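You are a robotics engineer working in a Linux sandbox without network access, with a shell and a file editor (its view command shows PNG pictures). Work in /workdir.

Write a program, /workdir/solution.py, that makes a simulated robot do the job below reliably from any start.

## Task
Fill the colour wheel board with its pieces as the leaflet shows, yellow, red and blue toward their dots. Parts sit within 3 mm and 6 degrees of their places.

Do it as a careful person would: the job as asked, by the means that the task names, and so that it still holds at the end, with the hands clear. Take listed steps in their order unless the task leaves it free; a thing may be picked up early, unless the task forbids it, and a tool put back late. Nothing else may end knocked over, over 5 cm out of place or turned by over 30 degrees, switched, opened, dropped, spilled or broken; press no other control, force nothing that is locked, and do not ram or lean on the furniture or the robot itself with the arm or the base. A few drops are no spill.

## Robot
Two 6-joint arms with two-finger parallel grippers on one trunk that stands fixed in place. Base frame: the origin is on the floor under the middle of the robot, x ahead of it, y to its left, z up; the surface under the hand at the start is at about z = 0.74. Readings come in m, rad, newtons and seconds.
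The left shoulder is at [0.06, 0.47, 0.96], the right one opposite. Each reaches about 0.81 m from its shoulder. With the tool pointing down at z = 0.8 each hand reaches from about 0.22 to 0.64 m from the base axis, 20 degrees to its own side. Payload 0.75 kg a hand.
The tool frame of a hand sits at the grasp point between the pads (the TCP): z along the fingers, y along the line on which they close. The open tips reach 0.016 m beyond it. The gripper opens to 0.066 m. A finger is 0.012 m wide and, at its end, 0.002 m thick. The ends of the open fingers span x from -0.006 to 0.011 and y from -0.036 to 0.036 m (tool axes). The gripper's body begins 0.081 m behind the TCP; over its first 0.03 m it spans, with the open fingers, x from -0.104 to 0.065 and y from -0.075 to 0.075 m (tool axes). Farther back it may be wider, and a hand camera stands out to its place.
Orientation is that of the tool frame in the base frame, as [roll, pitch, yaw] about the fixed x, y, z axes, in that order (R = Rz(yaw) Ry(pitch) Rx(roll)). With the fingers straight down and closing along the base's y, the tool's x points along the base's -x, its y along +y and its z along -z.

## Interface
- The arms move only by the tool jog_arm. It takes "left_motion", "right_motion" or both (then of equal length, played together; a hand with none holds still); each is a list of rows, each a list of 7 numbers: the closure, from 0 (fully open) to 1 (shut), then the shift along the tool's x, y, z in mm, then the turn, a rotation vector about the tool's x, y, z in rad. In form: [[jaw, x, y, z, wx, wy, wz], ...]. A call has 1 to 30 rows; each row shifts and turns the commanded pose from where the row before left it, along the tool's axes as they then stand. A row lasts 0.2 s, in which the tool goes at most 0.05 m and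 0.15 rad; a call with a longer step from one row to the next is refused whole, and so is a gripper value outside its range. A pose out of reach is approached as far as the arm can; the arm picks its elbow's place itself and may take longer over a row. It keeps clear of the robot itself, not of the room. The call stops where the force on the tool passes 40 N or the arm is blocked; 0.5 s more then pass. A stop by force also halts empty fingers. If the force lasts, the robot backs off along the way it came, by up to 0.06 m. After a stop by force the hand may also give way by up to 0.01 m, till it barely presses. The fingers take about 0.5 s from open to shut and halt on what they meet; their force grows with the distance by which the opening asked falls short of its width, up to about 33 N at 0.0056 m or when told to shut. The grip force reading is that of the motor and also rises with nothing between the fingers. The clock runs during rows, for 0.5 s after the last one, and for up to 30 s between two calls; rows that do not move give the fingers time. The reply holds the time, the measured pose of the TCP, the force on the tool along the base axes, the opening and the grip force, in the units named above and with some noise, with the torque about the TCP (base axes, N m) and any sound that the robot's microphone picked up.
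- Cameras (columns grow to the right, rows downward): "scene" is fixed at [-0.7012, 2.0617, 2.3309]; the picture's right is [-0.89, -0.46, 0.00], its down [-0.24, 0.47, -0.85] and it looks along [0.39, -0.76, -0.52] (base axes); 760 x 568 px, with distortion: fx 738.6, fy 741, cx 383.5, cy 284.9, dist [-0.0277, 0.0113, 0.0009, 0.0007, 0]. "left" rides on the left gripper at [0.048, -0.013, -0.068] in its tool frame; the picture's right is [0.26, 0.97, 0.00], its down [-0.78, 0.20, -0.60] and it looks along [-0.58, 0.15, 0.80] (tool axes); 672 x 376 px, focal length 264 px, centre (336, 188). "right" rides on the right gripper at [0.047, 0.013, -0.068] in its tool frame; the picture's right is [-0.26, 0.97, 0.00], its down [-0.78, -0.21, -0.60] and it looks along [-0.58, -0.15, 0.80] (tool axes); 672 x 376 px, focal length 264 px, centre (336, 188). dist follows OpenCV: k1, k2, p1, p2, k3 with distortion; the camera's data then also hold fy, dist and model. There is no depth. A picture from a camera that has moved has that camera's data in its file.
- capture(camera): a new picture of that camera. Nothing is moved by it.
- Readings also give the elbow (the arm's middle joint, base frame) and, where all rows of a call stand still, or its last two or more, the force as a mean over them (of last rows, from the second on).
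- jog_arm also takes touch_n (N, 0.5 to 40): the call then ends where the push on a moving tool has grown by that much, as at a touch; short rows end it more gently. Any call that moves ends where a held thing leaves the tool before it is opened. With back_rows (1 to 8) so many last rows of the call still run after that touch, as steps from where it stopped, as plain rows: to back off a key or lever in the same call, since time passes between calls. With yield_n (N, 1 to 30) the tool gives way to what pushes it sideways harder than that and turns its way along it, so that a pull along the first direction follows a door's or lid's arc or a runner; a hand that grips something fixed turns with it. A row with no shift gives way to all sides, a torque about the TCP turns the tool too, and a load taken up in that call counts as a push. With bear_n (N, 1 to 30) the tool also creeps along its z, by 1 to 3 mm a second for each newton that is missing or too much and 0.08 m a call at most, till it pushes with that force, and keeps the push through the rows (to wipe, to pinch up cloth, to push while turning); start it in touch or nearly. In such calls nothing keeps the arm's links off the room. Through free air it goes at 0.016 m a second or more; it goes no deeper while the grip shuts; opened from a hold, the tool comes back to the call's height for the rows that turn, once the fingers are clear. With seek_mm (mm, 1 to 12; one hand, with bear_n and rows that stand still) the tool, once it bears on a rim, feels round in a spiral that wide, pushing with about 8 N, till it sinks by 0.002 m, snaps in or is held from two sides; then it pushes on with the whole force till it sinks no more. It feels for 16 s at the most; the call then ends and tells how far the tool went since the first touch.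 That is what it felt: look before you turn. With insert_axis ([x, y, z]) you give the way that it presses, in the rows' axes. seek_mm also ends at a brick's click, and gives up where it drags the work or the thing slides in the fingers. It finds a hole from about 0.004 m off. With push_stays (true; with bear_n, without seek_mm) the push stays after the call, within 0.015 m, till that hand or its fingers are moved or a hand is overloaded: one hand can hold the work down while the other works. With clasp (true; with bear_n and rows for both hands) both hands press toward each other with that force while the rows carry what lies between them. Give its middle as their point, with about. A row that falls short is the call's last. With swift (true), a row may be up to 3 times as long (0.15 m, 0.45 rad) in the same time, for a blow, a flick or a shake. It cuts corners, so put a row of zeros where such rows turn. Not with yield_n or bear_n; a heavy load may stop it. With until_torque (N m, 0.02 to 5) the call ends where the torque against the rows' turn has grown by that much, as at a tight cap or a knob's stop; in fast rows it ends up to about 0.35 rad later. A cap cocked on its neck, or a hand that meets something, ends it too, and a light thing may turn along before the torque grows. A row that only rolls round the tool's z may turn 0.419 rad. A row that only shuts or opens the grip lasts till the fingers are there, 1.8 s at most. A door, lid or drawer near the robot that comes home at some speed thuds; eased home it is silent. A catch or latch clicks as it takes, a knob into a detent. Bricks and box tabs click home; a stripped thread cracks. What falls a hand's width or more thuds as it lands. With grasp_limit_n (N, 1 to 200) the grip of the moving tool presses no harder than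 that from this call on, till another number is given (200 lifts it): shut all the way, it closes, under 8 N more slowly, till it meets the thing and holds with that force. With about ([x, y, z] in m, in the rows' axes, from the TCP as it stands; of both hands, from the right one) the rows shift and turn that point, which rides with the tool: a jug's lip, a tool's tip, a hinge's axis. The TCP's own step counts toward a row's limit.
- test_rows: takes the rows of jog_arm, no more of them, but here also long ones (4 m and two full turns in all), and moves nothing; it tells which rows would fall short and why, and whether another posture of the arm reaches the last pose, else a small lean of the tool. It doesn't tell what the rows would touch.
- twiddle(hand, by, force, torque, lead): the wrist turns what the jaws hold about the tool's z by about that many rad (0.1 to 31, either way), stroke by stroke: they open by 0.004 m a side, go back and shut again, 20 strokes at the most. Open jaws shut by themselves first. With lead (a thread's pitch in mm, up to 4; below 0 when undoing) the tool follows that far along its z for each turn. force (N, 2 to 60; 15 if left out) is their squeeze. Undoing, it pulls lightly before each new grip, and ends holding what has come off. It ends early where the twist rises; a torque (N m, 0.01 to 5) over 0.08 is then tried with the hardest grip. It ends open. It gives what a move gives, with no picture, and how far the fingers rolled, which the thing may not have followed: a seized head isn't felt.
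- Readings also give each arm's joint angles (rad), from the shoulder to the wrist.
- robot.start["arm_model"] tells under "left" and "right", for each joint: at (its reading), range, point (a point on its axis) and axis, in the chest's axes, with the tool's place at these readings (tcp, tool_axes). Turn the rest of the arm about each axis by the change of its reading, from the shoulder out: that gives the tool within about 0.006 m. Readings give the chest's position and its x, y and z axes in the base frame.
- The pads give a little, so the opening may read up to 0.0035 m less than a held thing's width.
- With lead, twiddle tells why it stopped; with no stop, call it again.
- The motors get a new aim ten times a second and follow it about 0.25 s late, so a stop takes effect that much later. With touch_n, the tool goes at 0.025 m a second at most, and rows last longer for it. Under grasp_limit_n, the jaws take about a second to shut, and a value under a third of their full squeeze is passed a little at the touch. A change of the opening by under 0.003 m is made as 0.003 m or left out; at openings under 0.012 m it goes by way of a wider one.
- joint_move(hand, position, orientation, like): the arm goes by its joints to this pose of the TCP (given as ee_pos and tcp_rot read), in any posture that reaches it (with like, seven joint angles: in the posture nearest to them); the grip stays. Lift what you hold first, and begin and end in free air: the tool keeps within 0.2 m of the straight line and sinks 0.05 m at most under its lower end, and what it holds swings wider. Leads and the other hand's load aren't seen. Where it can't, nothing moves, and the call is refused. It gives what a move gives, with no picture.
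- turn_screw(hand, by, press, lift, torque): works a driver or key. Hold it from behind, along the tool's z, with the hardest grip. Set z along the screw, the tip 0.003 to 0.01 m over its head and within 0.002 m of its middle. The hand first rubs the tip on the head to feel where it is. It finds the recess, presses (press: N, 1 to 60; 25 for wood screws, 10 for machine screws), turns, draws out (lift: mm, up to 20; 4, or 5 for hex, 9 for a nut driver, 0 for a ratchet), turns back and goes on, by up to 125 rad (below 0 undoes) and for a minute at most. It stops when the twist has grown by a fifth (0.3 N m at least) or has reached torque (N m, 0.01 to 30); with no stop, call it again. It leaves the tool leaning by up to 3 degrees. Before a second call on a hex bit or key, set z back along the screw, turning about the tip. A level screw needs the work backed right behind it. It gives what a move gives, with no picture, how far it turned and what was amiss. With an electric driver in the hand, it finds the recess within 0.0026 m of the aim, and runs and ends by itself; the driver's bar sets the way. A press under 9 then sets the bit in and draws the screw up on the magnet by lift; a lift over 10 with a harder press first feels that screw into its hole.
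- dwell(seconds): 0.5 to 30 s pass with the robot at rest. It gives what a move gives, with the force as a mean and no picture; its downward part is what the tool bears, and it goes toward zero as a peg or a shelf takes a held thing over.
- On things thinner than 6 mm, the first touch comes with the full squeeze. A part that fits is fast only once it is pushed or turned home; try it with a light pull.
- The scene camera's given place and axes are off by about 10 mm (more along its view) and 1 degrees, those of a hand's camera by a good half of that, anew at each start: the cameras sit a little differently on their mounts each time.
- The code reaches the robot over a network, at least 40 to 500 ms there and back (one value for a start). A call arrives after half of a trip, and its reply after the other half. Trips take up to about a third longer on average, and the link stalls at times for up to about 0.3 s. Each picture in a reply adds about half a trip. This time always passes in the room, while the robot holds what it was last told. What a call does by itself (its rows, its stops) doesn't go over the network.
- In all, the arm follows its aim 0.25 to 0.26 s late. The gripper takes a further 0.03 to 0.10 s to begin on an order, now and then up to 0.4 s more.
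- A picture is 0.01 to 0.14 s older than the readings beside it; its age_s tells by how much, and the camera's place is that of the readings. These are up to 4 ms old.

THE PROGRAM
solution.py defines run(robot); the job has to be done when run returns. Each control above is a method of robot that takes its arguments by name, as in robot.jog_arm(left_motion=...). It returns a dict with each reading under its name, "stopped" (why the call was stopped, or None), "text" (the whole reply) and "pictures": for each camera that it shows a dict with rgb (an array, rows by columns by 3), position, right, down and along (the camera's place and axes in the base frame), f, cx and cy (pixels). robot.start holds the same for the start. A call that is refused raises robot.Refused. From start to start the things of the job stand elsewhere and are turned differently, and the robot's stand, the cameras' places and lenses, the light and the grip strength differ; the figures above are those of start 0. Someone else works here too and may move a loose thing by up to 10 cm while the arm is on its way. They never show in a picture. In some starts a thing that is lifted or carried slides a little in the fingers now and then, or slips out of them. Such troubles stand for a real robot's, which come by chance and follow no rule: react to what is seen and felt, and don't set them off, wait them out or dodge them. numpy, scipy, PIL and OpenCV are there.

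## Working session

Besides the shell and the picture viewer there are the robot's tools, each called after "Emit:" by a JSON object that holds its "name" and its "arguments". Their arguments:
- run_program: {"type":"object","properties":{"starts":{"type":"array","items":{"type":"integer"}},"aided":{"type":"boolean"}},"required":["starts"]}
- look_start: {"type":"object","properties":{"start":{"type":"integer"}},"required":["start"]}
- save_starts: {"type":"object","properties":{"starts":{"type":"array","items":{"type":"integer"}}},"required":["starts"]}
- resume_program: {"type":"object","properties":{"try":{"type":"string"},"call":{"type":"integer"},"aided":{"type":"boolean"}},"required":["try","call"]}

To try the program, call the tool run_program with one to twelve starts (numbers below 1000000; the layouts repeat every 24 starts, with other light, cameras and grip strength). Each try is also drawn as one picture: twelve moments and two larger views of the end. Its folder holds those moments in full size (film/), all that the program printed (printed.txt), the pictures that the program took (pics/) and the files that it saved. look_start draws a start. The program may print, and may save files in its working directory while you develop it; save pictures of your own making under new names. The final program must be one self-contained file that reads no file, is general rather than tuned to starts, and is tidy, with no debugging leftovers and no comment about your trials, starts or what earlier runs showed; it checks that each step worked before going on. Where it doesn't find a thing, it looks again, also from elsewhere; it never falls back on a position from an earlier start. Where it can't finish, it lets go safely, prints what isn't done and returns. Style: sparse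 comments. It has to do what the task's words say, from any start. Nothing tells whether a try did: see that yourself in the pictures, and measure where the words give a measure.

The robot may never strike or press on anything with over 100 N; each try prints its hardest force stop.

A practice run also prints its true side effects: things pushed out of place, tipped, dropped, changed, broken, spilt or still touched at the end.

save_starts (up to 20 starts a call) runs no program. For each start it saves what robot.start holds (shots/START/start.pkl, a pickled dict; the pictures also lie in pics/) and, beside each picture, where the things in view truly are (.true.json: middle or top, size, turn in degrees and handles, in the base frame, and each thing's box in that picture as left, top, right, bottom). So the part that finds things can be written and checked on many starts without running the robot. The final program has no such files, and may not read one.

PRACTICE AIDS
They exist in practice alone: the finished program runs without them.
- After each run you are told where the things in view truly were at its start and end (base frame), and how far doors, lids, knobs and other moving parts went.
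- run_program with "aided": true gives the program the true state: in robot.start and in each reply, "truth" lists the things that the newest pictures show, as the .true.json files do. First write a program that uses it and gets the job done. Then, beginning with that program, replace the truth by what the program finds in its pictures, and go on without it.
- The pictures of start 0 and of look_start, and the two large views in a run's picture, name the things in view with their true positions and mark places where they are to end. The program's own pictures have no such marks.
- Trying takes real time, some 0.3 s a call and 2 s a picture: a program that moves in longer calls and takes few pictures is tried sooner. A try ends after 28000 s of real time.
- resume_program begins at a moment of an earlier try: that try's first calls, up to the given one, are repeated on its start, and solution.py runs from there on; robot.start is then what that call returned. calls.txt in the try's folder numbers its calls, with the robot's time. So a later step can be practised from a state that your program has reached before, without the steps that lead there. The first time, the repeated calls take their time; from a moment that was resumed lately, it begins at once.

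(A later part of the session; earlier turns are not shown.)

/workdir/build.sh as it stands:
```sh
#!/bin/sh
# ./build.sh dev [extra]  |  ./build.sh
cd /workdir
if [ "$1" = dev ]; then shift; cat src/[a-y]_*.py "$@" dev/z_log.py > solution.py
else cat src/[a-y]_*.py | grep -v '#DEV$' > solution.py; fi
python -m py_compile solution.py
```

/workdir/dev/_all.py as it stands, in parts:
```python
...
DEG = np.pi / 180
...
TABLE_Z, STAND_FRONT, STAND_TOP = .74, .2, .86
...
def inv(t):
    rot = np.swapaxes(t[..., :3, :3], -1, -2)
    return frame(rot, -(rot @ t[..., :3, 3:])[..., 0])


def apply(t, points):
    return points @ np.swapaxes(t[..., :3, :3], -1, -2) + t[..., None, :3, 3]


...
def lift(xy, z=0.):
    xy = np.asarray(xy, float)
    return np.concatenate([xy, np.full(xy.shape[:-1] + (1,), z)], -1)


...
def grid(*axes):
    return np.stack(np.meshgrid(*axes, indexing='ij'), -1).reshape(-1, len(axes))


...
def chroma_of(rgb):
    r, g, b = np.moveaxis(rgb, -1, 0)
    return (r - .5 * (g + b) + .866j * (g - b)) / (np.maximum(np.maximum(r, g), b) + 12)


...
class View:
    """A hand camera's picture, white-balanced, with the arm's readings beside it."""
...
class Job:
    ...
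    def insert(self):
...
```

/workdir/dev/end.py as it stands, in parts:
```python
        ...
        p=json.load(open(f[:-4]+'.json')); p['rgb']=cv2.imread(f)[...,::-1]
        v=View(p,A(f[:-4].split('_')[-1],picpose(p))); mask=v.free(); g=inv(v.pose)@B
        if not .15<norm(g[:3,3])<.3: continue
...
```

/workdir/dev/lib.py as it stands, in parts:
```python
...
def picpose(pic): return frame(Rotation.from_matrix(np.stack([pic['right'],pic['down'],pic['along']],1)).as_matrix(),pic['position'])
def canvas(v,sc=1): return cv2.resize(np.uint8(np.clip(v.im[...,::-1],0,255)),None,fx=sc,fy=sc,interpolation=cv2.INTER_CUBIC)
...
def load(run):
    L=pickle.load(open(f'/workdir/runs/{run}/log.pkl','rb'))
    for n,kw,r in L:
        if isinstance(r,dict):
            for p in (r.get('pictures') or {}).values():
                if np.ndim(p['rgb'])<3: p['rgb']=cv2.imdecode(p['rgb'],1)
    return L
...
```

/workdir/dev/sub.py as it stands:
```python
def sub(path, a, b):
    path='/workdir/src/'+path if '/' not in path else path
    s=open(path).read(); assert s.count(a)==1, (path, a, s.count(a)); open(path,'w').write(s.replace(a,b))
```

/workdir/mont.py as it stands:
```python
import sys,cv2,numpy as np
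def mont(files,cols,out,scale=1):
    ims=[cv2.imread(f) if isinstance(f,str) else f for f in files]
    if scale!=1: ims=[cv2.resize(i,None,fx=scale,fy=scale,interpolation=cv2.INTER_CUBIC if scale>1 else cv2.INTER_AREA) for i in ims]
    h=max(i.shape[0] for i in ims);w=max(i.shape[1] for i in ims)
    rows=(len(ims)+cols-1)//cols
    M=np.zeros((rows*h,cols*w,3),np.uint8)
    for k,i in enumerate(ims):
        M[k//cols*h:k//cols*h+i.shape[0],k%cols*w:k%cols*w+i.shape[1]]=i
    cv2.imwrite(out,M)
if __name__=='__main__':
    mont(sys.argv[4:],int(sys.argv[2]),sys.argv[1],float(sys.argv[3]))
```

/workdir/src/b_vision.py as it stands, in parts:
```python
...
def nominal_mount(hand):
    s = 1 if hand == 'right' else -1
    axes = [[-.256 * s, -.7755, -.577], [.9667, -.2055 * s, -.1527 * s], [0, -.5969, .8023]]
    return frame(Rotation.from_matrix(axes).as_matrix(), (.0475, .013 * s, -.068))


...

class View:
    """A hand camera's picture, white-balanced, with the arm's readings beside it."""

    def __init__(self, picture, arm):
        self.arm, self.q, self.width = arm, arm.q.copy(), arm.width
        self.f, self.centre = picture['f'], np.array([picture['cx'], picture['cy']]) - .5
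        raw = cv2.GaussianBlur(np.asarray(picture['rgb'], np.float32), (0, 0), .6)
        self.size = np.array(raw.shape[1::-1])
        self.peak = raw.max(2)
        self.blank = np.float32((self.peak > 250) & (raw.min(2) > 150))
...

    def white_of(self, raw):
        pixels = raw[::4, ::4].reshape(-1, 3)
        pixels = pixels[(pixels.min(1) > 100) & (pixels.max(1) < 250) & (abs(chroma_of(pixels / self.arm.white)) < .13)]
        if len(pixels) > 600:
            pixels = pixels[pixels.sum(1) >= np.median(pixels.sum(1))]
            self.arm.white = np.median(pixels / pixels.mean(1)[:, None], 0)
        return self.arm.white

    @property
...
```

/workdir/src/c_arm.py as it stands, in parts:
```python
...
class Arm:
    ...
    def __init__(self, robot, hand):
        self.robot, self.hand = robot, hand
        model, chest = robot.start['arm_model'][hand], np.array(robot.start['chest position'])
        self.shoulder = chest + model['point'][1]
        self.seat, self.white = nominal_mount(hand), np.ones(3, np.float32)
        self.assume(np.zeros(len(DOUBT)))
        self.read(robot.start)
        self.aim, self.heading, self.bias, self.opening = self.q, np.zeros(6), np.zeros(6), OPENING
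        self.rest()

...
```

View /workdir/v/e43.png

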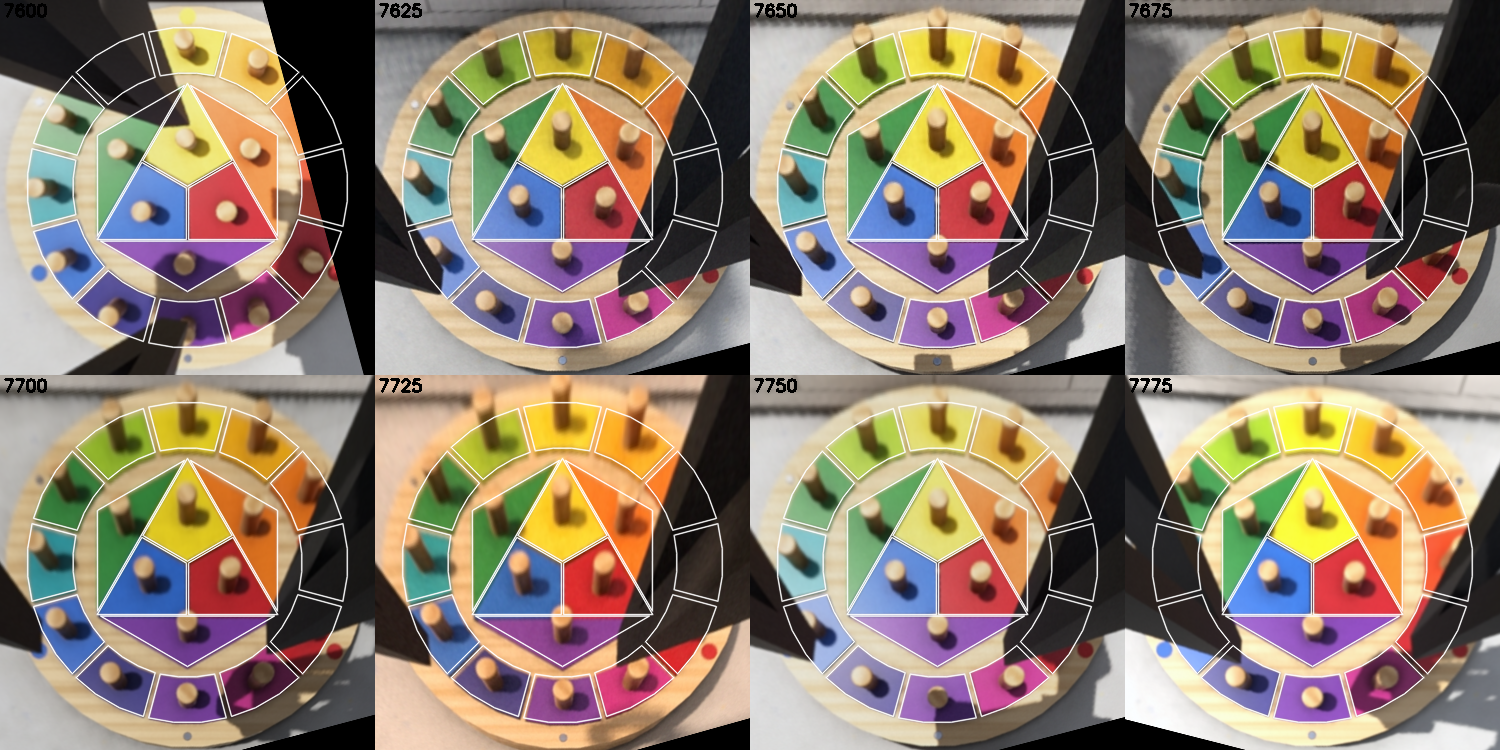

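```bash
cd /workdir && cat dev/lib.py | head -30; ls shots | wc -l; cat > dev/wb.py <<'E'
import sys; sys.path.insert(0,'dev')
from lib import *
class A:
    q=np.zeros(6);width=.066
    def __init__(s): s.white=np.ones(3,np.float32)
for run in sys.argv[1:]:
    arms={h:A() for h in('left','right')}; out={h:[] for h in arms}
    for f in sorted(glob.glob(f'runs/{run}/pics/*.png')):
        h=f[:-4].split('_')[-1]
        if h=='scene': continue
        p=json.load(open(f[:-4]+'.json')); p['rgb']=cv2.imread(f)[...,::-1]
        v=View(p,arms[h]); out[h].append(arms[h].white.copy())
    for h in out:
        w=np.array(out[h]); print(run,h,len(w),'first',np.round(w[:6,0]/w[:6,2],2),'r/b pct',np.round(np.percentile(w[:,0]/w[:,2],[0,10,50,90,100]),2),'g',np.round(np.percentile(w[:,1],[0,50,100]),2))
E
OMP_NUM_THREADS=1 python dev/wb.py 043_start7725 043_start7600 043_start7750
```

```text
import sys,glob,pickle,json,time
sys.path.insert(0,'/workdir');sys.path.insert(0,'/workdir/dev')
from mont import mont
exec(compile(''.join(open(f).read() for f in sorted(glob.glob('/workdir/src/[a-y]_*.py'))),'/workdir/dev/_all.py','exec'))
open('/workdir/dev/_all.py','w').write(''.join(open(f).read() for f in sorted(glob.glob('/workdir/src/[a-y]_*.py'))))
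np.set_printoptions(suppress=True,linewidth=200,precision=2)
def picpose(pic): return frame(Rotation.from_matrix(np.stack([pic['right'],pic['down'],pic['along']],1)).as_matrix(),pic['position'])
def canvas(v,sc=1): return cv2.resize(np.uint8(np.clip(v.im[...,::-1],0,255)),None,fx=sc,fy=sc,interpolation=cv2.INTER_CUBIC)
def poly(im,v,T,P,col=(0,0,0),sc=1):
    cv2.polylines(im,[np.int32(((v.project(T,P)+.5)*sc-.5)*16)],True,col,1,cv2.LINE_AA,4)
def dots(im,uv,col=(255,0,0),sc=1):
    for u in uv:
        if abs(u).max()<2000: cv2.circle(im,tuple(np.int32(((u+.5)*sc-.5)*16)),12,col,-1,cv2.LINE_AA,4)
def text(im,s,uv,col=(0,0,0),sc=1): cv2.putText(im,s,tuple(np.int32(np.clip(uv*sc,-999,9999))),0,.4,col,1,cv2.LINE_AA)
def load(run):
    L=pickle.load(open(f'/workdir/runs/{run}/log.pkl','rb'))
    for n,kw,r in L:
        if isinstance(r,dict):
            for p in (r.get('pictures') or {}).values():
                if np.ndim(p['rgb'])<3: p['rgb']=cv2.imdecode(p['rgb'],1)
    return L
class Refused(Exception): pass
class End(BaseException): pass
class Replay:
    Refused=Refused
    def __init__(s,run):
        s.L=load(run);s.start=s.L[0][2];s.k=0;s.truth={}
    def _next(s,name):
        s.k+=1
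        if s.k>=len(s.L) or s.L[s.k][0]!=name: raise End(s.k)
165
043_start7725 left 91 first [1. 1. 1. 1. 1. 1.] r/b pct [0.97 0.97 0.98 1.   1.  ] g [0.99 0.99 1.  ]
043_start7725 right 66 first [1.08 1.08 1.09 1.08 1.08 1.08] r/b pct [1.08 1.08 1.08 1.09 1.12] g [1.   1.   1.01]
043_start7600 left 81 first [1.07 1.07 1.08 1.07 1.07 1.07] r/b pct [1.06 1.07 1.07 1.08 1.09] g [1. 1. 1.]
043_start7600 right 54 first [1.1  1.1  1.11 1.11 1.1  1.1 ] r/b pct [1.09 1.1  1.1  1.11 1.18] g [1. 1. 1.]
043_start7750 left 83 first [0.99 0.99 1.   1.   0.99 1.  ] r/b pct [0.98 0.99 0.99 1.   1.17] g [1.01 1.01 1.03]
043_start7750 right 48 first [1.06 1.06 1.07 1.09 1.06 1.06] r/b pct [1.05 1.06 1.06 1.08 1.15] g [0.99 1.   1.  ]
```

View /workdir/v/a.png

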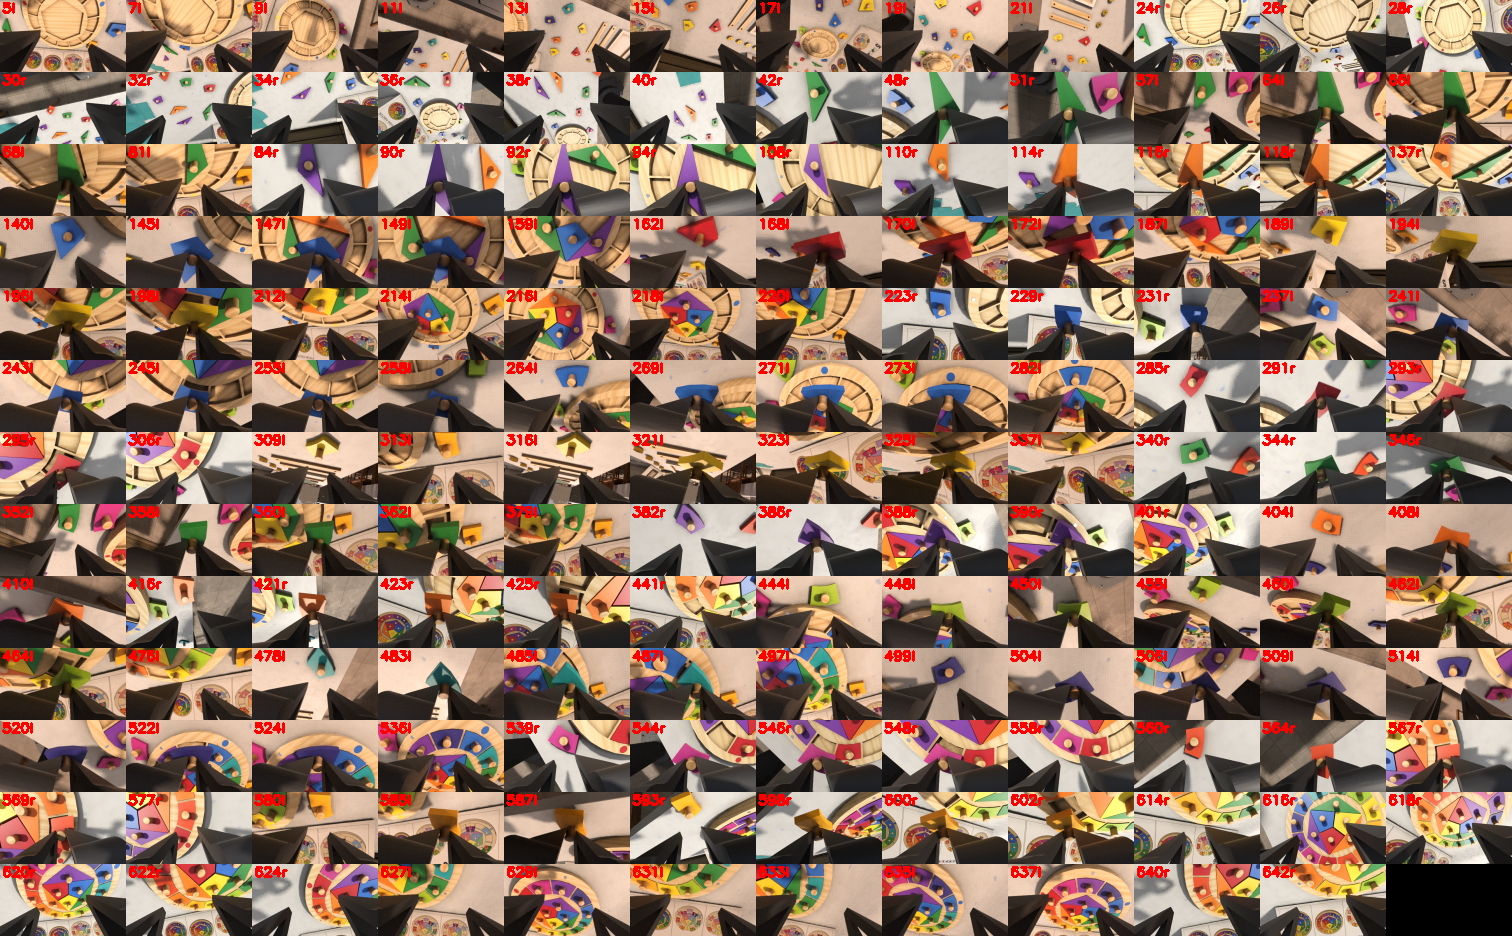

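```bash
cd /workdir && cat > dev/wb2.py <<'E'
import sys; sys.path.insert(0,'dev')
from lib import *
import os
def starts():
    seen={}
    for d in glob.glob('shots/*'): seen[int(os.path.basename(d))]=d
    for d in glob.glob('runs/*'): seen.setdefault(int(d.split('start')[1]),d)
    for n,d in sorted(seen.items()):
        for h in('left','right'):
            f=glob.glob(f'{d}/pics/000_{h}.png') or glob.glob(f'{d}/pics/*_{h}.png')[:1]
            if f: yield n,h,f[0]
if __name__=='__main__':
  rows=[]
  for n,h,f in starts():
    raw=cv2.GaussianBlur(np.float32(cv2.imread(f)[...,::-1]),(0,0),1)
    p=json.load(open(f[:-4]+'.json')); T=picpose(p)
    P=lift(grid(np.arange(.3,.6,.006),np.arange(-.55,.5,.006)),TABLE_Z); P=P[abs(P[:,1])>.22]; c=apply(inv(T),P); c=c[c[:,2]>.05]; uv=np.int32(c[:,:2]/c[:,2:]*p['f']+(p['cx'],p['cy']))
    uv=uv[(uv>0).all(1)&(uv<(672,376)).all(1)]; px=raw[uv[:,1],uv[:,0]]; px=px[px.min(1)>90]; burnt=(px.max(1)>250).mean(); px=px[px.max(1)<250]
    w=np.median(px/px.mean(1)[:,None],0) if len(px)>20 else np.full(3,np.nan)
    rows.append((n,h,*w,burnt,len(px),abs(chroma_of(w*200)),np.angle(chroma_of(w*200))/DEG))
  pickle.dump(rows,open('dev/wb2.pkl','wb'))
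  print(len(rows),np.nanpercentile([r[7] for r in rows],[10,50,75,90,95,98,100]))
  for r in sorted(rows,key=lambda r:-np.nan_to_num(r[7]))[:32]: print(r[0],r[1],np.round(r[2:],2))
E
OMP_NUM_THREADS=1 python dev/wb2.py
```

```text
380 [0.01 0.04 0.07 0.09 0.1  0.12 0.19]
6008 right [   1.13    1.      0.87    0.19 1736.      0.19   30.11]
7725 left [   1.13    0.99    0.88    0.03 1105.      0.19   24.58]
6057 right [   1.11    0.99    0.9     0.   1411.      0.16   24.97]
6023 right [   1.09    1.01    0.9     0.   1934.      0.14   33.4 ]
6081 right [   1.09    1.01    0.9     0.   1884.      0.14   33.  ]
1322 right [   1.08    1.02    0.9     0.   1720.      0.13   40.5 ]
6009 left [   1.08    0.99    0.92    0.   1680.      0.12   25.76]
68 right [   1.08    1.      0.92    0.   2298.      0.12   26.94]
59 right [   0.92    1.02    1.07    0.   2209.      0.12 -160.92]
6002 left [   1.08    1.      0.92    0.01 1752.      0.12   31.17]
6014 left [   1.07    1.      0.93    0.01 1644.      0.11   27.84]
2293 left [   1.06    1.01    0.92    0.   1704.      0.11   39.93]
3382 left [   1.07    1.      0.93    0.   1386.      0.11   27.3 ]
6028 right [   1.06    1.01    0.93    0.01 1615.      0.11   37.67]
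4950 right [   1.06    1.02    0.93    0.   1553.      0.1    44.08]
6062 right [   1.07    1.      0.93    0.   1748.      0.1    27.28]
1565 left [   1.05    1.02    0.93    0.   1893.      0.1    47.31]
13 left [   1.07    0.99    0.94    0.   1677.      0.1    26.14]
6032 left [   1.06    1.      0.93    0.   1890.      0.1    32.88]
6037 left [   1.06    1.01    0.93    0.46 1066.      0.1    37.36]
7700 right [   1.06    1.01    0.93    0.   1870.      0.1    39.58]
6003 left [   1.06    1.01    0.94    0.01 1896.      0.1    34.72]
24 right [   1.05    1.01    0.93    0.   2010.      0.09   41.47]
6024 left [   1.05    1.01    0.93    0.05 1872.      0.09   41.87]
6019 right [   1.06    1.01    0.94    0.   1670.      0.09   36.29]
6006 right [   1.06    1.      0.94    0.   1881.      0.09   33.2 ]
1565 right [   1.05    1.02    0.93    0.   1992.      0.09   42.96]
6059 right [   1.06    1.      0.94    0.09 1986.      0.09   30.05]
6074 left [   1.06    1.      0.94    0.01 1890.      0.09   30.88]
6074 right [   1.06    1.      0.94    0.13 2179.      0.09   31.96]
1201 right [   1.05    1.01    0.94    0.   1982.      0.09   40.07]
4950 left [   1.04    1.02    0.93    0.   1700.      0.09   48.95]
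```

```bash
cd /workdir && grep -n "white" src/*.py dev/resurv.py dev/whole.py | cut -c1-170; cp -r src src_v9; python - <<'E'
import sys; sys.path.insert(0,'dev')
from sub import sub
sub('b_vision.py',"""    def white_of(self, raw):
        pixels = raw[::4, ::4].reshape(-1, 3)
        pixels = pixels[(pixels.min(1) > 100) & (pixels.max(1) < 250) & (abs(chroma_of(pixels / self.arm.white)) < .13)]
        if len(pixels) > 600:
            pixels = pixels[pixels.sum(1) >= np.median(pixels.sum(1))]
            self.arm.white = np.median(pixels / pixels.mean(1)[:, None], 0)
        return self.arm.white
""","""    def white_of(self, raw):
        pixels = raw[::4, ::4].reshape(-1, 3)
        pixels = pixels[(pixels.min(1) > 100) & (pixels.max(1) < 250) & (abs(chroma_of(pixels / self.arm.white)) < .13)]
        if len(pixels) > 600:
            self.arm.white = cast_of(pixels, 50)
        return self.arm.white
""")
sub('b_vision.py',"""class View:
""","""def cast_of(pixels, percent):
    \"\"\"The colour that a camera gives to white, from this share of the palest pixels.\"\"\"
    pixels = np.float32(pixels).reshape(-1, 3) + 1
    pixels = pixels[pixels.min(1) >= np.percentile(pixels.min(1), 100 - percent)]
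    return np.median(pixels / pixels.mean(1)[:, None], 0)


class View:
""")
sub('c_arm.py',"nominal_mount(hand), np.ones(3, np.float32)","nominal_mount(hand), cast_of(robot.start['pictures'][hand]['rgb'], 25)")
E
cat > dev/wb3.py <<'E'
import sys; sys.path.insert(0,'dev')
from lib import *
from wb2 import starts
ref={(r[0],r[1]):np.array(r[2:5]) for r in pickle.load(open('dev/wb2.pkl','rb'))}
class A:
    q=np.zeros(6);width=.066
res={}
for n,h,f in starts():
    rgb=cv2.imread(f)[...,::-1]; p=json.load(open(f[:-4]+'.json'))
    for tag,g in (('as is',(1,1,1)),('warm',(1.17,1,.83)),('cool',(.85,1,1.15)),('dark',(.7,.7,.7)),('bright warm',(1.4,1.25,1.08))):
        if tag!='as is' and (rgb.max(2)>250).mean()>.03: continue
        p['rgb']=np.uint8(np.clip(rgb*np.array(g),0,255)); t=ref[n,h]*g
        a=A(); a.white=cast_of(p['rgb'],25); e0=abs(chroma_of(200*a.white/t*t.mean())); View(p,a); e1=abs(chroma_of(200*a.white/t*t.mean()))
        res.setdefault(tag,[]).append((e0,e1,n,h))
for tag,r in res.items():
    e=np.array([x[:2] for x in r]); print(tag,len(r),np.nanpercentile(e,[50,90,99,100],axis=0).T.round(3).tolist(),[(x[2],x[3],round(x[1],2)) for x in sorted(r,key=lambda x:-np.nan_to_num(x[1]))[:3]])
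E
OMP_NUM_THREADS=1 python dev/wb3.py
```

```text
src/b_vision.py:38:    """A hand camera's picture, white-balanced, with the arm's readings beside it."""
src/b_vision.py:47:        self.im = raw / self.white_of(raw)
src/b_vision.py:51:    def white_of(self, raw):
src/b_vision.py:53:        pixels = pixels[(pixels.min(1) > 100) & (pixels.max(1) < 250) & (abs(chroma_of(pixels / self.arm.white)) < .13)]
src/b_vision.py:56:            self.arm.white = np.median(pixels / pixels.mean(1)[:, None], 0)
src/b_vision.py:57:        return self.arm.white
src/c_arm.py:77:        self.seat, self.white = nominal_mount(hand), np.ones(3, np.float32)
as is 380 [[0.003, 0.007, 0.053, 0.072], [0.002, 0.006, 0.037, 0.061]] [(5250, 'left', np.float64(0.06)), (2536, 'left', np.float64(0.05)), (6052, 'left', np.float64(0.04))]
warm 288 [[0.004, 0.013, 0.043, 0.07], [0.003, 0.009, 0.019, 0.04]] [(7600, 'left', np.float64(0.04)), (9, 'right', np.float64(0.03)), (6014, 'left', np.float64(0.02))]
cool 288 [[0.007, 0.016, 0.045, 0.078], [0.004, 0.008, 0.017, 0.021]] [(6077, 'right', np.float64(0.02)), (2536, 'right', np.float64(0.02)), (1687, 'right', np.float64(0.02))]
dark 288 [[0.003, 0.007, 0.013, 0.014], [0.002, 0.006, 0.01, 0.013]] [(6033, 'right', np.float64(0.01)), (6080, 'right', np.float64(0.01)), (6076, 'right', np.float64(0.01))]
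bright warm 288 [[0.087, 0.143, 0.17, 0.181], [0.014, 0.132, 0.169, 0.181]] [(2293, 'right', np.float64(0.18)), (7600, 'left', np.float64(0.18)), (6068, 'right', np.float64(0.17))]
```

```bash
cd /workdir && cat dev/whole.py | head -40; sed -i "s/v=View(p,A(f\[:-4\].split('_')\[-1\],picpose(p)));/hand=f[:-4].split('_')[-1]; a_=A(hand,picpose(p)); a_.white=cast_of(cv2.imread(f'runs\/{run}\/pics\/000_{hand}.png')[...,::-1],25); v=View(p,a_);/" dev/end.py; OMP_NUM_THREADS=1 python dev/end.py 043_start7725; ./build.sh dev; nproc
```

```text
from coldump import *
gain = float(sys.argv[1]); _vi = View.__init__
def vi(s, p, a): _vi(s, dict(p, rgb=np.clip(np.float32(p['rgb']) * gain, 0, 255)), a)
View.__init__ = vi
for run in sys.argv[2:]:
    T = layout(int(run.split('start')[1]))
    try: job = resurvey(run)
    except Setback as e: print(run, gain, e); continue
    pieces = gather([s for v in job.views for s in job.pieces_in(v)]); named = name_pieces(pieces, ORDER)
    print(run, gain, 'board', (job.board.pose[:2, 3] * 1e3).round(), round(yaw_of(job.board.pose) / DEG), ''.join(r[0].hand[0] for r in job.board.records), 'extra', len(pieces) - len(named),
          'wrong', [(n, round(abs(named[n].tint), 2)) for n in T if n in named and norm(named[n].pose[:2, 3] - T[n]) > .03], 'missing', [n for n in ORDER if n not in named], flush=True)
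7725 views 6 measured 18 worst mm 2.0 deg 0.9 hue 5 green [ 0.8 -0.9  0.4] violet [-0.   0.   0.1] []
2
```

Emit:
{"name": "run_program", "arguments": {"starts": [7725,6008,6057,59], "aided": true}}

```text
start 7725: the program ran to its end; ended at 1043 s after 604 calls; force stops 0; side effects: none; picture: runs/044_start7725/film.png
truly, at the start (base frame, m): amber segment middle [0.65, 0.124, 0.753], turned 177.0 degrees; orange segment middle [0.569, 0.287, 0.752], turned 121.0 degrees; vermilion segment middle [0.354, -0.411, 0.753], turned -43.0 degrees; red segment middle [0.46, -0.216, 0.752], turned 81.0 degrees; magenta segment middle [0.403, -0.054, 0.753], turned 132.0 degrees; violet segment middle [0.46, -0.493, 0.752], turned 102.0 degrees; indigo segment middle [0.47, 0.227, 0.753], turned -69.0 degrees; blue segment middle [0.635, -0.141, 0.752], turned -160.0 degrees; turquoise segment middle [0.394, 0.301, 0.753], turned 133.0 degrees; green segment middle [0.409, -0.323, 0.752], turned 84.0 degrees; lime segment middle [0.417, 0.069, 0.753], turned -99.0 degrees; yellow kite middle [0.662, 0.292, 0.752], turned -99.0 degrees; red kite middle [0.609, 0.431, 0.752], turned 103.0 degrees; blue kite middle [0.565, 0.187, 0.752], turned 26.0 degrees; orange triangle middle [0.53, -0.411, 0.752], turned 104.0 degrees; violet triangle middle [0.637, -0.386, 0.752], turned -75.0 degrees
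truly, at the end (base frame, m): yellow segment middle [0.638, 0.0, 0.768], turned -90.0 degrees; amber segment middle [0.626, -0.047, 0.769], turned -121.0 degrees; orange segment middle [0.591, -0.081, 0.768], turned -150.0 degrees; vermilion segment middle [0.545, -0.093, 0.769], turned 180.0 degrees; red segment middle [0.498, -0.081, 0.768], turned 150.0 degrees; magenta segment middle [0.465, -0.047, 0.769], turned 120.0 degrees; violet segment middle [0.452, -0.001, 0.768], turned 90.0 degrees; indigo segment middle [0.464, 0.046, 0.769], turned 60.0 degrees; blue segment middle [0.498, 0.08, 0.768], turned 30.0 degrees; turquoise segment middle [0.545, 0.093, 0.769], turned 0.0 degrees; green segment middle [0.592, 0.08, 0.768], turned -30.0 degrees; lime segment middle [0.626, 0.046, 0.769], turned -60.0 degrees; yellow kite middle [0.581, -0.001, 0.768], turned -90.0 degrees; red kite middle [0.526, -0.032, 0.768], turned 150.0 degrees; blue kite middle [0.526, 0.032, 0.768], turned 30.0 degrees; orange triangle middle [0.572, -0.047, 0.768], turned -150.0 degrees
Yellow segment: it does not sit in the fingers as it did.
All 18 pieces lie in their places.
calls 605 sim 1043.0 real 1761 cpu 81 MB 487

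start 6008: the program ran to its end; ended at 946 s after 590 calls; force stops 0; side effects: none; picture: runs/044_start6008/film.png
truly, at the start (base frame, m): yellow segment middle [0.34, 0.224, 0.752], turned 73.0 degrees; amber segment middle [0.362, 0.32, 0.753], turned 35.0 degrees; orange segment middle [0.321, 0.141, 0.752], turned 33.0 degrees; vermilion segment middle [0.321, -0.39, 0.753], turned -155.0 degrees; red segment middle [0.304, -0.024, 0.752], turned 144.0 degrees; magenta segment middle [0.299, -0.134, 0.753], turned 93.0 degrees; violet segment middle [0.369, -0.304, 0.752], turned -42.0 degrees; indigo segment middle [0.475, 0.488, 0.753], turned -49.0 degrees; blue segment middle [0.528, -0.133, 0.752], turned 165.0 degrees; turquoise segment middle [0.351, 0.448, 0.753], turned -3.0 degrees; green segment middle [0.463, -0.36, 0.752], turned 19.0 degrees; lime segment middle [0.434, 0.367, 0.753], turned -74.0 degrees; yellow kite middle [0.538, 0.333, 0.752], turned -163.0 degrees; red kite middle [0.662, 0.376, 0.752], turned 117.0 degrees; blue kite middle [0.465, 0.22, 0.752], turned -1.0 degrees; orange triangle middle [0.593, -0.37, 0.752], turned -132.0 degrees
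truly, at the end (base frame, m): yellow segment middle [0.538, 0.05, 0.768], turned -90.0 degrees; amber segment middle [0.525, 0.003, 0.769], turned -120.0 degrees; orange segment middle [0.492, -0.031, 0.768], turned -150.0 degrees; vermilion segment middle [0.445, -0.043, 0.769], turned 180.0 degrees; red segment middle [0.398, -0.031, 0.768], turned 150.0 degrees; magenta segment middle [0.365, 0.003, 0.769], turned 120.0 degrees; violet segment middle [0.352, 0.049, 0.768], turned 90.0 degrees; indigo segment middle [0.364, 0.096, 0.769], turned 60.0 degrees; blue segment middle [0.399, 0.13, 0.768], turned 30.0 degrees; turquoise segment middle [0.445, 0.143, 0.769], turned 0.0 degrees; green segment middle [0.492, 0.13, 0.768], turned -30.0 degrees; lime segment middle [0.526, 0.096, 0.769], turned -60.0 degrees; yellow kite middle [0.481, 0.051, 0.768], turned -89.0 degrees; red kite middle [0.428, 0.018, 0.768], turned 151.0 degrees; blue kite middle [0.428, 0.081, 0.768], turned 30.0 degrees; orange triangle middle [0.472, 0.003, 0.768], turned -150.0 degrees
Indigo segment: it does not sit in the fingers as it did.
All 18 pieces lie in their places.
calls 591 sim 945.7 real 1618 cpu 72 MB 515

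start 6057: the program ran to its end; ended at 1188 s after 614 calls; force stops 0; side effects: none; picture: runs/044_start6057/film.png
truly, at the start (base frame, m): yellow segment middle [0.566, 0.297, 0.752], turned 103.0 degrees; amber segment middle [0.511, 0.177, 0.753], turned -114.0 degrees; orange segment middle [0.375, -0.137, 0.752], turned -171.0 degrees; vermilion segment middle [0.367, -0.207, 0.753], turned 91.0 degrees; red segment middle [0.363, -0.295, 0.752], turned -59.0 degrees; magenta segment middle [0.457, -0.461, 0.753], turned 33.0 degrees; violet segment middle [0.347, -0.383, 0.752], turned -52.0 degrees; indigo segment middle [0.441, 0.286, 0.753], turned -4.0 degrees; blue segment middle [0.456, -0.165, 0.752], turned 3.0 degrees; turquoise segment middle [0.366, 0.092, 0.753], turned 18.0 degrees; green segment middle [0.492, -0.385, 0.752], turned 169.0 degrees; lime segment middle [0.58, 0.23, 0.753], turned -5.0 degrees; yellow kite middle [0.688, 0.28, 0.752], turned 101.0 degrees; red kite middle [0.359, 0.393, 0.752], turned 119.0 degrees; blue kite middle [0.554, 0.437, 0.752], turned -82.0 degrees; orange triangle middle [0.596, -0.413, 0.752], turned 134.0 degrees
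truly, at the end (base frame, m): yellow segment middle [0.588, 0.0, 0.768], turned -90.0 degrees; amber segment middle [0.576, -0.047, 0.769], turned -120.0 degrees; orange segment middle [0.542, -0.081, 0.768], turned -149.0 degrees; vermilion segment middle [0.495, -0.093, 0.769], turned 180.0 degrees; red segment middle [0.448, -0.081, 0.768], turned 150.0 degrees; magenta segment middle [0.414, -0.046, 0.769], turned 120.0 degrees; violet segment middle [0.402, 0.0, 0.768], turned 90.0 degrees; indigo segment middle [0.415, 0.047, 0.769], turned 60.0 degrees; blue segment middle [0.449, 0.08, 0.768], turned 30.0 degrees; turquoise segment middle [0.495, 0.093, 0.769], turned 0.0 degrees; green segment middle [0.541, 0.081, 0.768], turned -30.0 degrees; lime segment middle [0.575, 0.047, 0.769], turned -60.0 degrees; yellow kite middle [0.531, 0.001, 0.768], turned -89.0 degrees; red kite middle [0.476, -0.032, 0.768], turned 150.0 degrees; blue kite middle [0.478, 0.031, 0.768], turned 30.0 degrees; orange triangle middle [0.522, -0.047, 0.768], turned -150.0 degrees
Violet triangle: it is not where it was.
All 18 pieces lie in their places.
calls 615 sim 1187.9 real 1929 cpu 85 MB 383

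start 59: the program ran to its end; ended at 876 s after 530 calls; force stops 0; side effects: none; picture: runs/044_start59/film.png
truly, at the start (base frame, m): yellow segment middle [0.367, 0.154, 0.752], turned -16.0 degrees; amber segment middle [0.371, 0.073, 0.753], turned -13.0 degrees; orange segment middle [0.534, 0.326, 0.752], turned -119.0 degrees; vermilion segment middle [0.388, -0.276, 0.753], turned -176.0 degrees; red segment middle [0.407, -0.558, 0.752], turned 171.0 degrees; magenta segment middle [0.395, -0.174, 0.753], turned 29.0 degrees; violet segment middle [0.449, -0.384, 0.752], turned 45.0 degrees; indigo segment middle [0.667, 0.382, 0.753], turned 152.0 degrees; blue segment middle [0.57, -0.179, 0.752], turned -129.0 degrees; turquoise segment middle [0.365, 0.249, 0.753], turned 111.0 degrees; green segment middle [0.345, -0.396, 0.752], turned 163.0 degrees; lime segment middle [0.421, 0.398, 0.753], turned 19.0 degrees; yellow kite middle [0.509, 0.246, 0.752], turned -92.0 degrees; red kite middle [0.644, 0.281, 0.752], turned 5.0 degrees; blue kite middle [0.503, 0.108, 0.752], turned -83.0 degrees; orange triangle middle [0.545, -0.543, 0.752], turned 75.0 degrees
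truly, at the end (base frame, m): yellow segment middle [0.588, -0.05, 0.768], turned -90.0 degrees; amber segment middle [0.575, -0.096, 0.769], turned -120.0 degrees; orange segment middle [0.542, -0.13, 0.768], turned -150.0 degrees; vermilion segment middle [0.495, -0.143, 0.769], turned 180.0 degrees; red segment middle [0.448, -0.131, 0.768], turned 150.0 degrees; magenta segment middle [0.415, -0.097, 0.769], turned 120.0 degrees; violet segment middle [0.402, -0.05, 0.768], turned 90.0 degrees; indigo segment middle [0.414, -0.004, 0.769], turned 60.0 degrees; blue segment middle [0.449, 0.03, 0.768], turned 30.0 degrees; turquoise segment middle [0.495, 0.043, 0.769], turned 0.0 degrees; green segment middle [0.542, 0.03, 0.768], turned -30.0 degrees; lime segment middle [0.576, -0.004, 0.769], turned -60.0 degrees; yellow kite middle [0.532, -0.049, 0.768], turned -90.0 degrees; red kite middle [0.476, -0.081, 0.768], turned 150.0 degrees; blue kite middle [0.476, -0.019, 0.768], turned 30.0 degrees; orange triangle middle [0.523, -0.097, 0.768], turned -150.0 degrees
All 18 pieces lie in their places.
calls 531 sim 875.9 real 1478 cpu 67 MB 343
```

```bash
cd /workdir && for d in runs/044_start*; do echo "== $d"; grep confirm $d/notes.txt | awk '{g=$5<0?-$5:$5; if($6>.5){n++; s+=g; if(g>m){m=g;w=$0}}} END{print n, s/n, m, w}'; grep -B12 "SETBACK.*fingers" $d/notes.txt | grep -v settle | cut -c1-140; done; grep -n "def fit_held" -A16 src/b_vision.py
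```

```text
== runs/044_start59
81 4.35376 33.41 294 confirm ('green', 'segment') 33.41 1 14.48 2.808
== runs/044_start6008
88 2.20263 7.244 52 confirm ('green', 'triangle') -7.244 1 1.049 5.235
448 above [-5.6 -0.6  6.5] [ 9.3 -0.7 -9.6 -0. ] []
449 entry [-5.3 -0.5  5.5] [ 8.2 -0.7 -9.4 -0.1] []
450 entry [-6.7 -0.3  3.1] [ 6.  -0.5 -9.9  0. ] []
451 slid [-1.  -1.   1.5] [ 4.  -0.7 -8.4 -0. ] []
452 slid [ 1.2 -1.1  1.4] [ 3.8 -0.8 -7.9 -0.1] []
453 level [ 7.8 -1.3  4.8] [ 4.5  0.4  0.9 -0.2] [0.677, 1.492, 0.036, 0.945]
454 press [ 8.5 -1.3  5.1] [ 4.5  0.7  1.8 -0. ] []
455 press [ 9.6 -1.4  5.4] [ 4.5  1.   3.1 -0.1] []
456 press [ 9.9 -1.2  5.4] [ 4.2  1.4  3.9 -0.1] []
457 press [10.9 -0.8  5.4] [ 4.   1.6  4.4 -0.1] []
460 held 0.60/34 0.5406 [  9.2   1.3  -1.1   3.7 -30.4   1.1] 11.5
460 confirm ('indigo', 'segment') 0.1935 1 -1.609 3.676
460 SETBACK ('indigo', 'segment') it does not sit in the fingers as it did
== runs/044_start6057
92 1.87006 7.064 63 confirm ('green', 'triangle') 7.064 1 -1.756 8.841
== runs/044_start7725
91 2.28036 9.616 88 confirm ('violet', 'triangle') -9.616 1 -2.293 4.68
281 press [2.  0.1 2. ] [ 1.7 -0.   0.9  0.1] []
282 press [2.1 0.2 1.9] [ 1.6 -0.1  1.   0.2] []
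283 press [2.1 0.2 1.7] [1.3 0.  1.5 0.2] []
287 board 0.72/486 171.5 [-0.2 -0.5 -0.2 -0.1 -0.  -0.2]
287 seated 0.4244 0.8244 [-0.   0.   0.1] 0.9394 [-0.  -0.  -1.   1.4 -0.5  0.1]
287 truth ([0.498, -0.081, 0.768], 150.0, 0)
287 plan ('yellow', 'segment') left [ 41.7 -49.  310. ] False
290 pick 0.87/104 1 True 0.8686 [-1.  -1.7  0.3 -0.5 -0.   0.3]
290 confirm ('yellow', 'segment') -2.154 0.92 -2.485 2.676
295 held 0.60/98 0.2368 [ 0.6 -0.7  0.3 -0.1 -0.   0.2] 11.8
295 SETBACK ('yellow', 'segment') it does not sit in the fingers as it did
415:def fit_held(view, kind, paint, guess):
416-    """The piece in the fingers; guess is its pose in the tool's frame."""
417-    mask, start = view.free(), inv(view.arm.mount) @ guess
418-    across = guess[1, :3]
419-    along = np.cross(across, UP)
420-    axes = np.array([across, along, np.cross(along, across)])
421-    motion = np.block([[axes, np.zeros((3, 3))], [np.cross(8 * MM * UP, axes), axes]])
422-    spread = motion * np.array([.15 * MM, MM, .7 * MM, .7 * DEG, .25 * DEG, 2 * DEG])[:, None]
423-    firmness = 2 * np.linalg.inv(spread.T @ spread)
424-    near = Sighting(kind, fit_piece(view, kind, start, mask, firmness, (12, 9, 6, 4, 3, 2.5, 2.5)), mask)
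425-    if near.score > .65:
426-        return near
427-    paint = near.paint if likeness(near.paint, paint) > .4 else paint
428-    far = search_piece(view, kind, paint, mask, start, spread * np.array([1, 3, 4, 12, 2, 4])[:, None])
429-    cover = overlap(view, kind, paint_map(view, paint, mask), np.array([near.fit.pose, far.fit.pose]))
430-    return far if far.score > near.score + .2 and cover[1] > cover[0] + .35 else near
431-
```

```bash
cd /workdir && grep confirm runs/044_start59/notes.txt | awk '{g=$5<0?-$5:$5; if(g>7) print}' ; cat > dev/wb4.py <<'E'
import sys; sys.path.insert(0,'dev')
from lib import *
class A:
    q=np.zeros(6);width=.066
L=load(sys.argv[1]); arms={h:A() for h in('left','right')}; want=list(map(int,sys.argv[2:])); ims=[]; out={h:[] for h in arms}
for h in arms: arms[h].white=cast_of(L[0][2]['pictures'][h]['rgb'],25)
for k,(n,kw,r) in enumerate(L):
    if n=='capture':
        h=kw['camera']; v=View(r['pictures'][h],arms[h]); out[h].append((k,round(float(arms[h].white[0]/arms[h].white[2]),2)))
        if k in want: ims.append(canvas(v))
for h in out: m=np.median([x[1] for x in out[h]]); print(h,m,[x for x in out[h] if abs(x[1]-m)>.04])
if ims:
    while len(ims)%2: ims.append(ims[0]*0)
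    cv2.imwrite('v/a.png',np.vstack([np.hstack(ims[i:i+2]) for i in range(0,len(ims),2)]))
E
OMP_NUM_THREADS=1 python dev/wb4.py 044_start59 294 298 300 302; grep -E "^(29[0-9]|30[0-4]) (pick|held|confirm|plan)" runs/044_start59/notes.txt
```

```text
42 confirm ('green', 'triangle') 10.94 1 4.297 4.25
49 confirm ('green', 'triangle') 17.38 1 6.129 4.932
51 confirm ('green', 'triangle') 7.084 1 6.231 5.521
53 confirm ('green', 'triangle') 7.164 1 6.326 6.149
66 confirm ('violet', 'triangle') -10.53 1 -4.377 6.115
71 confirm ('violet', 'triangle') -12.12 1 -5.18 6.818
289 confirm ('green', 'segment') 16.98 1 8.963 2.2
294 confirm ('green', 'segment') 33.41 1 14.48 2.808
296 confirm ('green', 'segment') 9.856 1 13.61 3.46
298 confirm ('green', 'segment') 7.486 1 12.59 4.148
314 confirm ('violet', 'segment') -11.63 1 -4.738 5.652
316 confirm ('violet', 'segment') -11.49 1 -5.493 6.361
318 confirm ('violet', 'segment') -10.94 1 -5.913 6.89
381 confirm ('lime', 'segment') 7.203 1 3.615 5.256
383 confirm ('lime', 'segment') 10.9 1 4.287 5.788
385 confirm ('lime', 'segment') 9.888 1 4.811 6.383
left 0.96 [(201, 1.0), (383, 1.0), (385, 1.01), (393, 1.01)]
right 0.86 [(36, 0.9), (53, 0.91), (64, 0.9), (100, 0.9), (102, 0.9), (115, 0.91), (276, 0.91), (278, 0.91), (287, 0.91), (517, 0.91)]
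294 held 0.67/92 0.6528 [ 0.5 -0.1  0.4 -0.   0.  -0. ] 11.5
294 confirm ('green', 'segment') 33.41 1 14.48 2.808
296 held 0.67/93 0.6539 [ 0.   0.  -0.3 -0.1 -0.3  0.1] 11.5
296 confirm ('green', 'segment') 9.856 1 13.61 3.46
298 held 0.69/94 0.6912 [ 0.  -0.1 -0.4 -0.   0.2 -0. ] 11.5
298 confirm ('green', 'segment') 7.486 1 12.59 4.148
```

View /workdir/v/a.png

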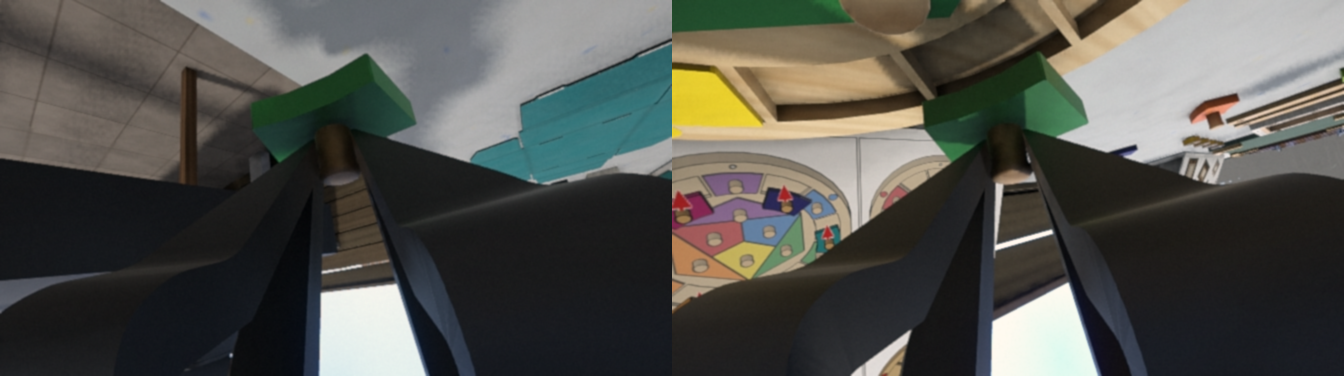

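```bash
cd /workdir && ./build.sh && cp solution.py dev/final_v10.py && grep -c -E "DEV|note\(|truth" solution.py; awk 'length>125' solution.py | wc -l; diff dev/final_v9.py solution.py
```

```text
0
0
160a161,167
> def cast_of(pixels, percent):
>     """The colour that a camera gives to white, from this share of the palest pixels."""
>     pixels = np.float32(pixels).reshape(-1, 3) + 1
>     pixels = pixels[pixels.min(1) >= np.percentile(pixels.min(1), 100 - percent)]
>     return np.median(pixels / pixels.mean(1)[:, None], 0)
> 
> 
179,180c186
<             pixels = pixels[pixels.sum(1) >= np.median(pixels.sum(1))]
<             self.arm.white = np.median(pixels / pixels.mean(1)[:, None], 0)
---
>             self.arm.white = cast_of(pixels, 50)
711c717
<         self.seat, self.white = nominal_mount(hand), np.ones(3, np.float32)
---
>         self.seat, self.white = nominal_mount(hand), cast_of(robot.start['pictures'][hand]['rgb'], 25)
```

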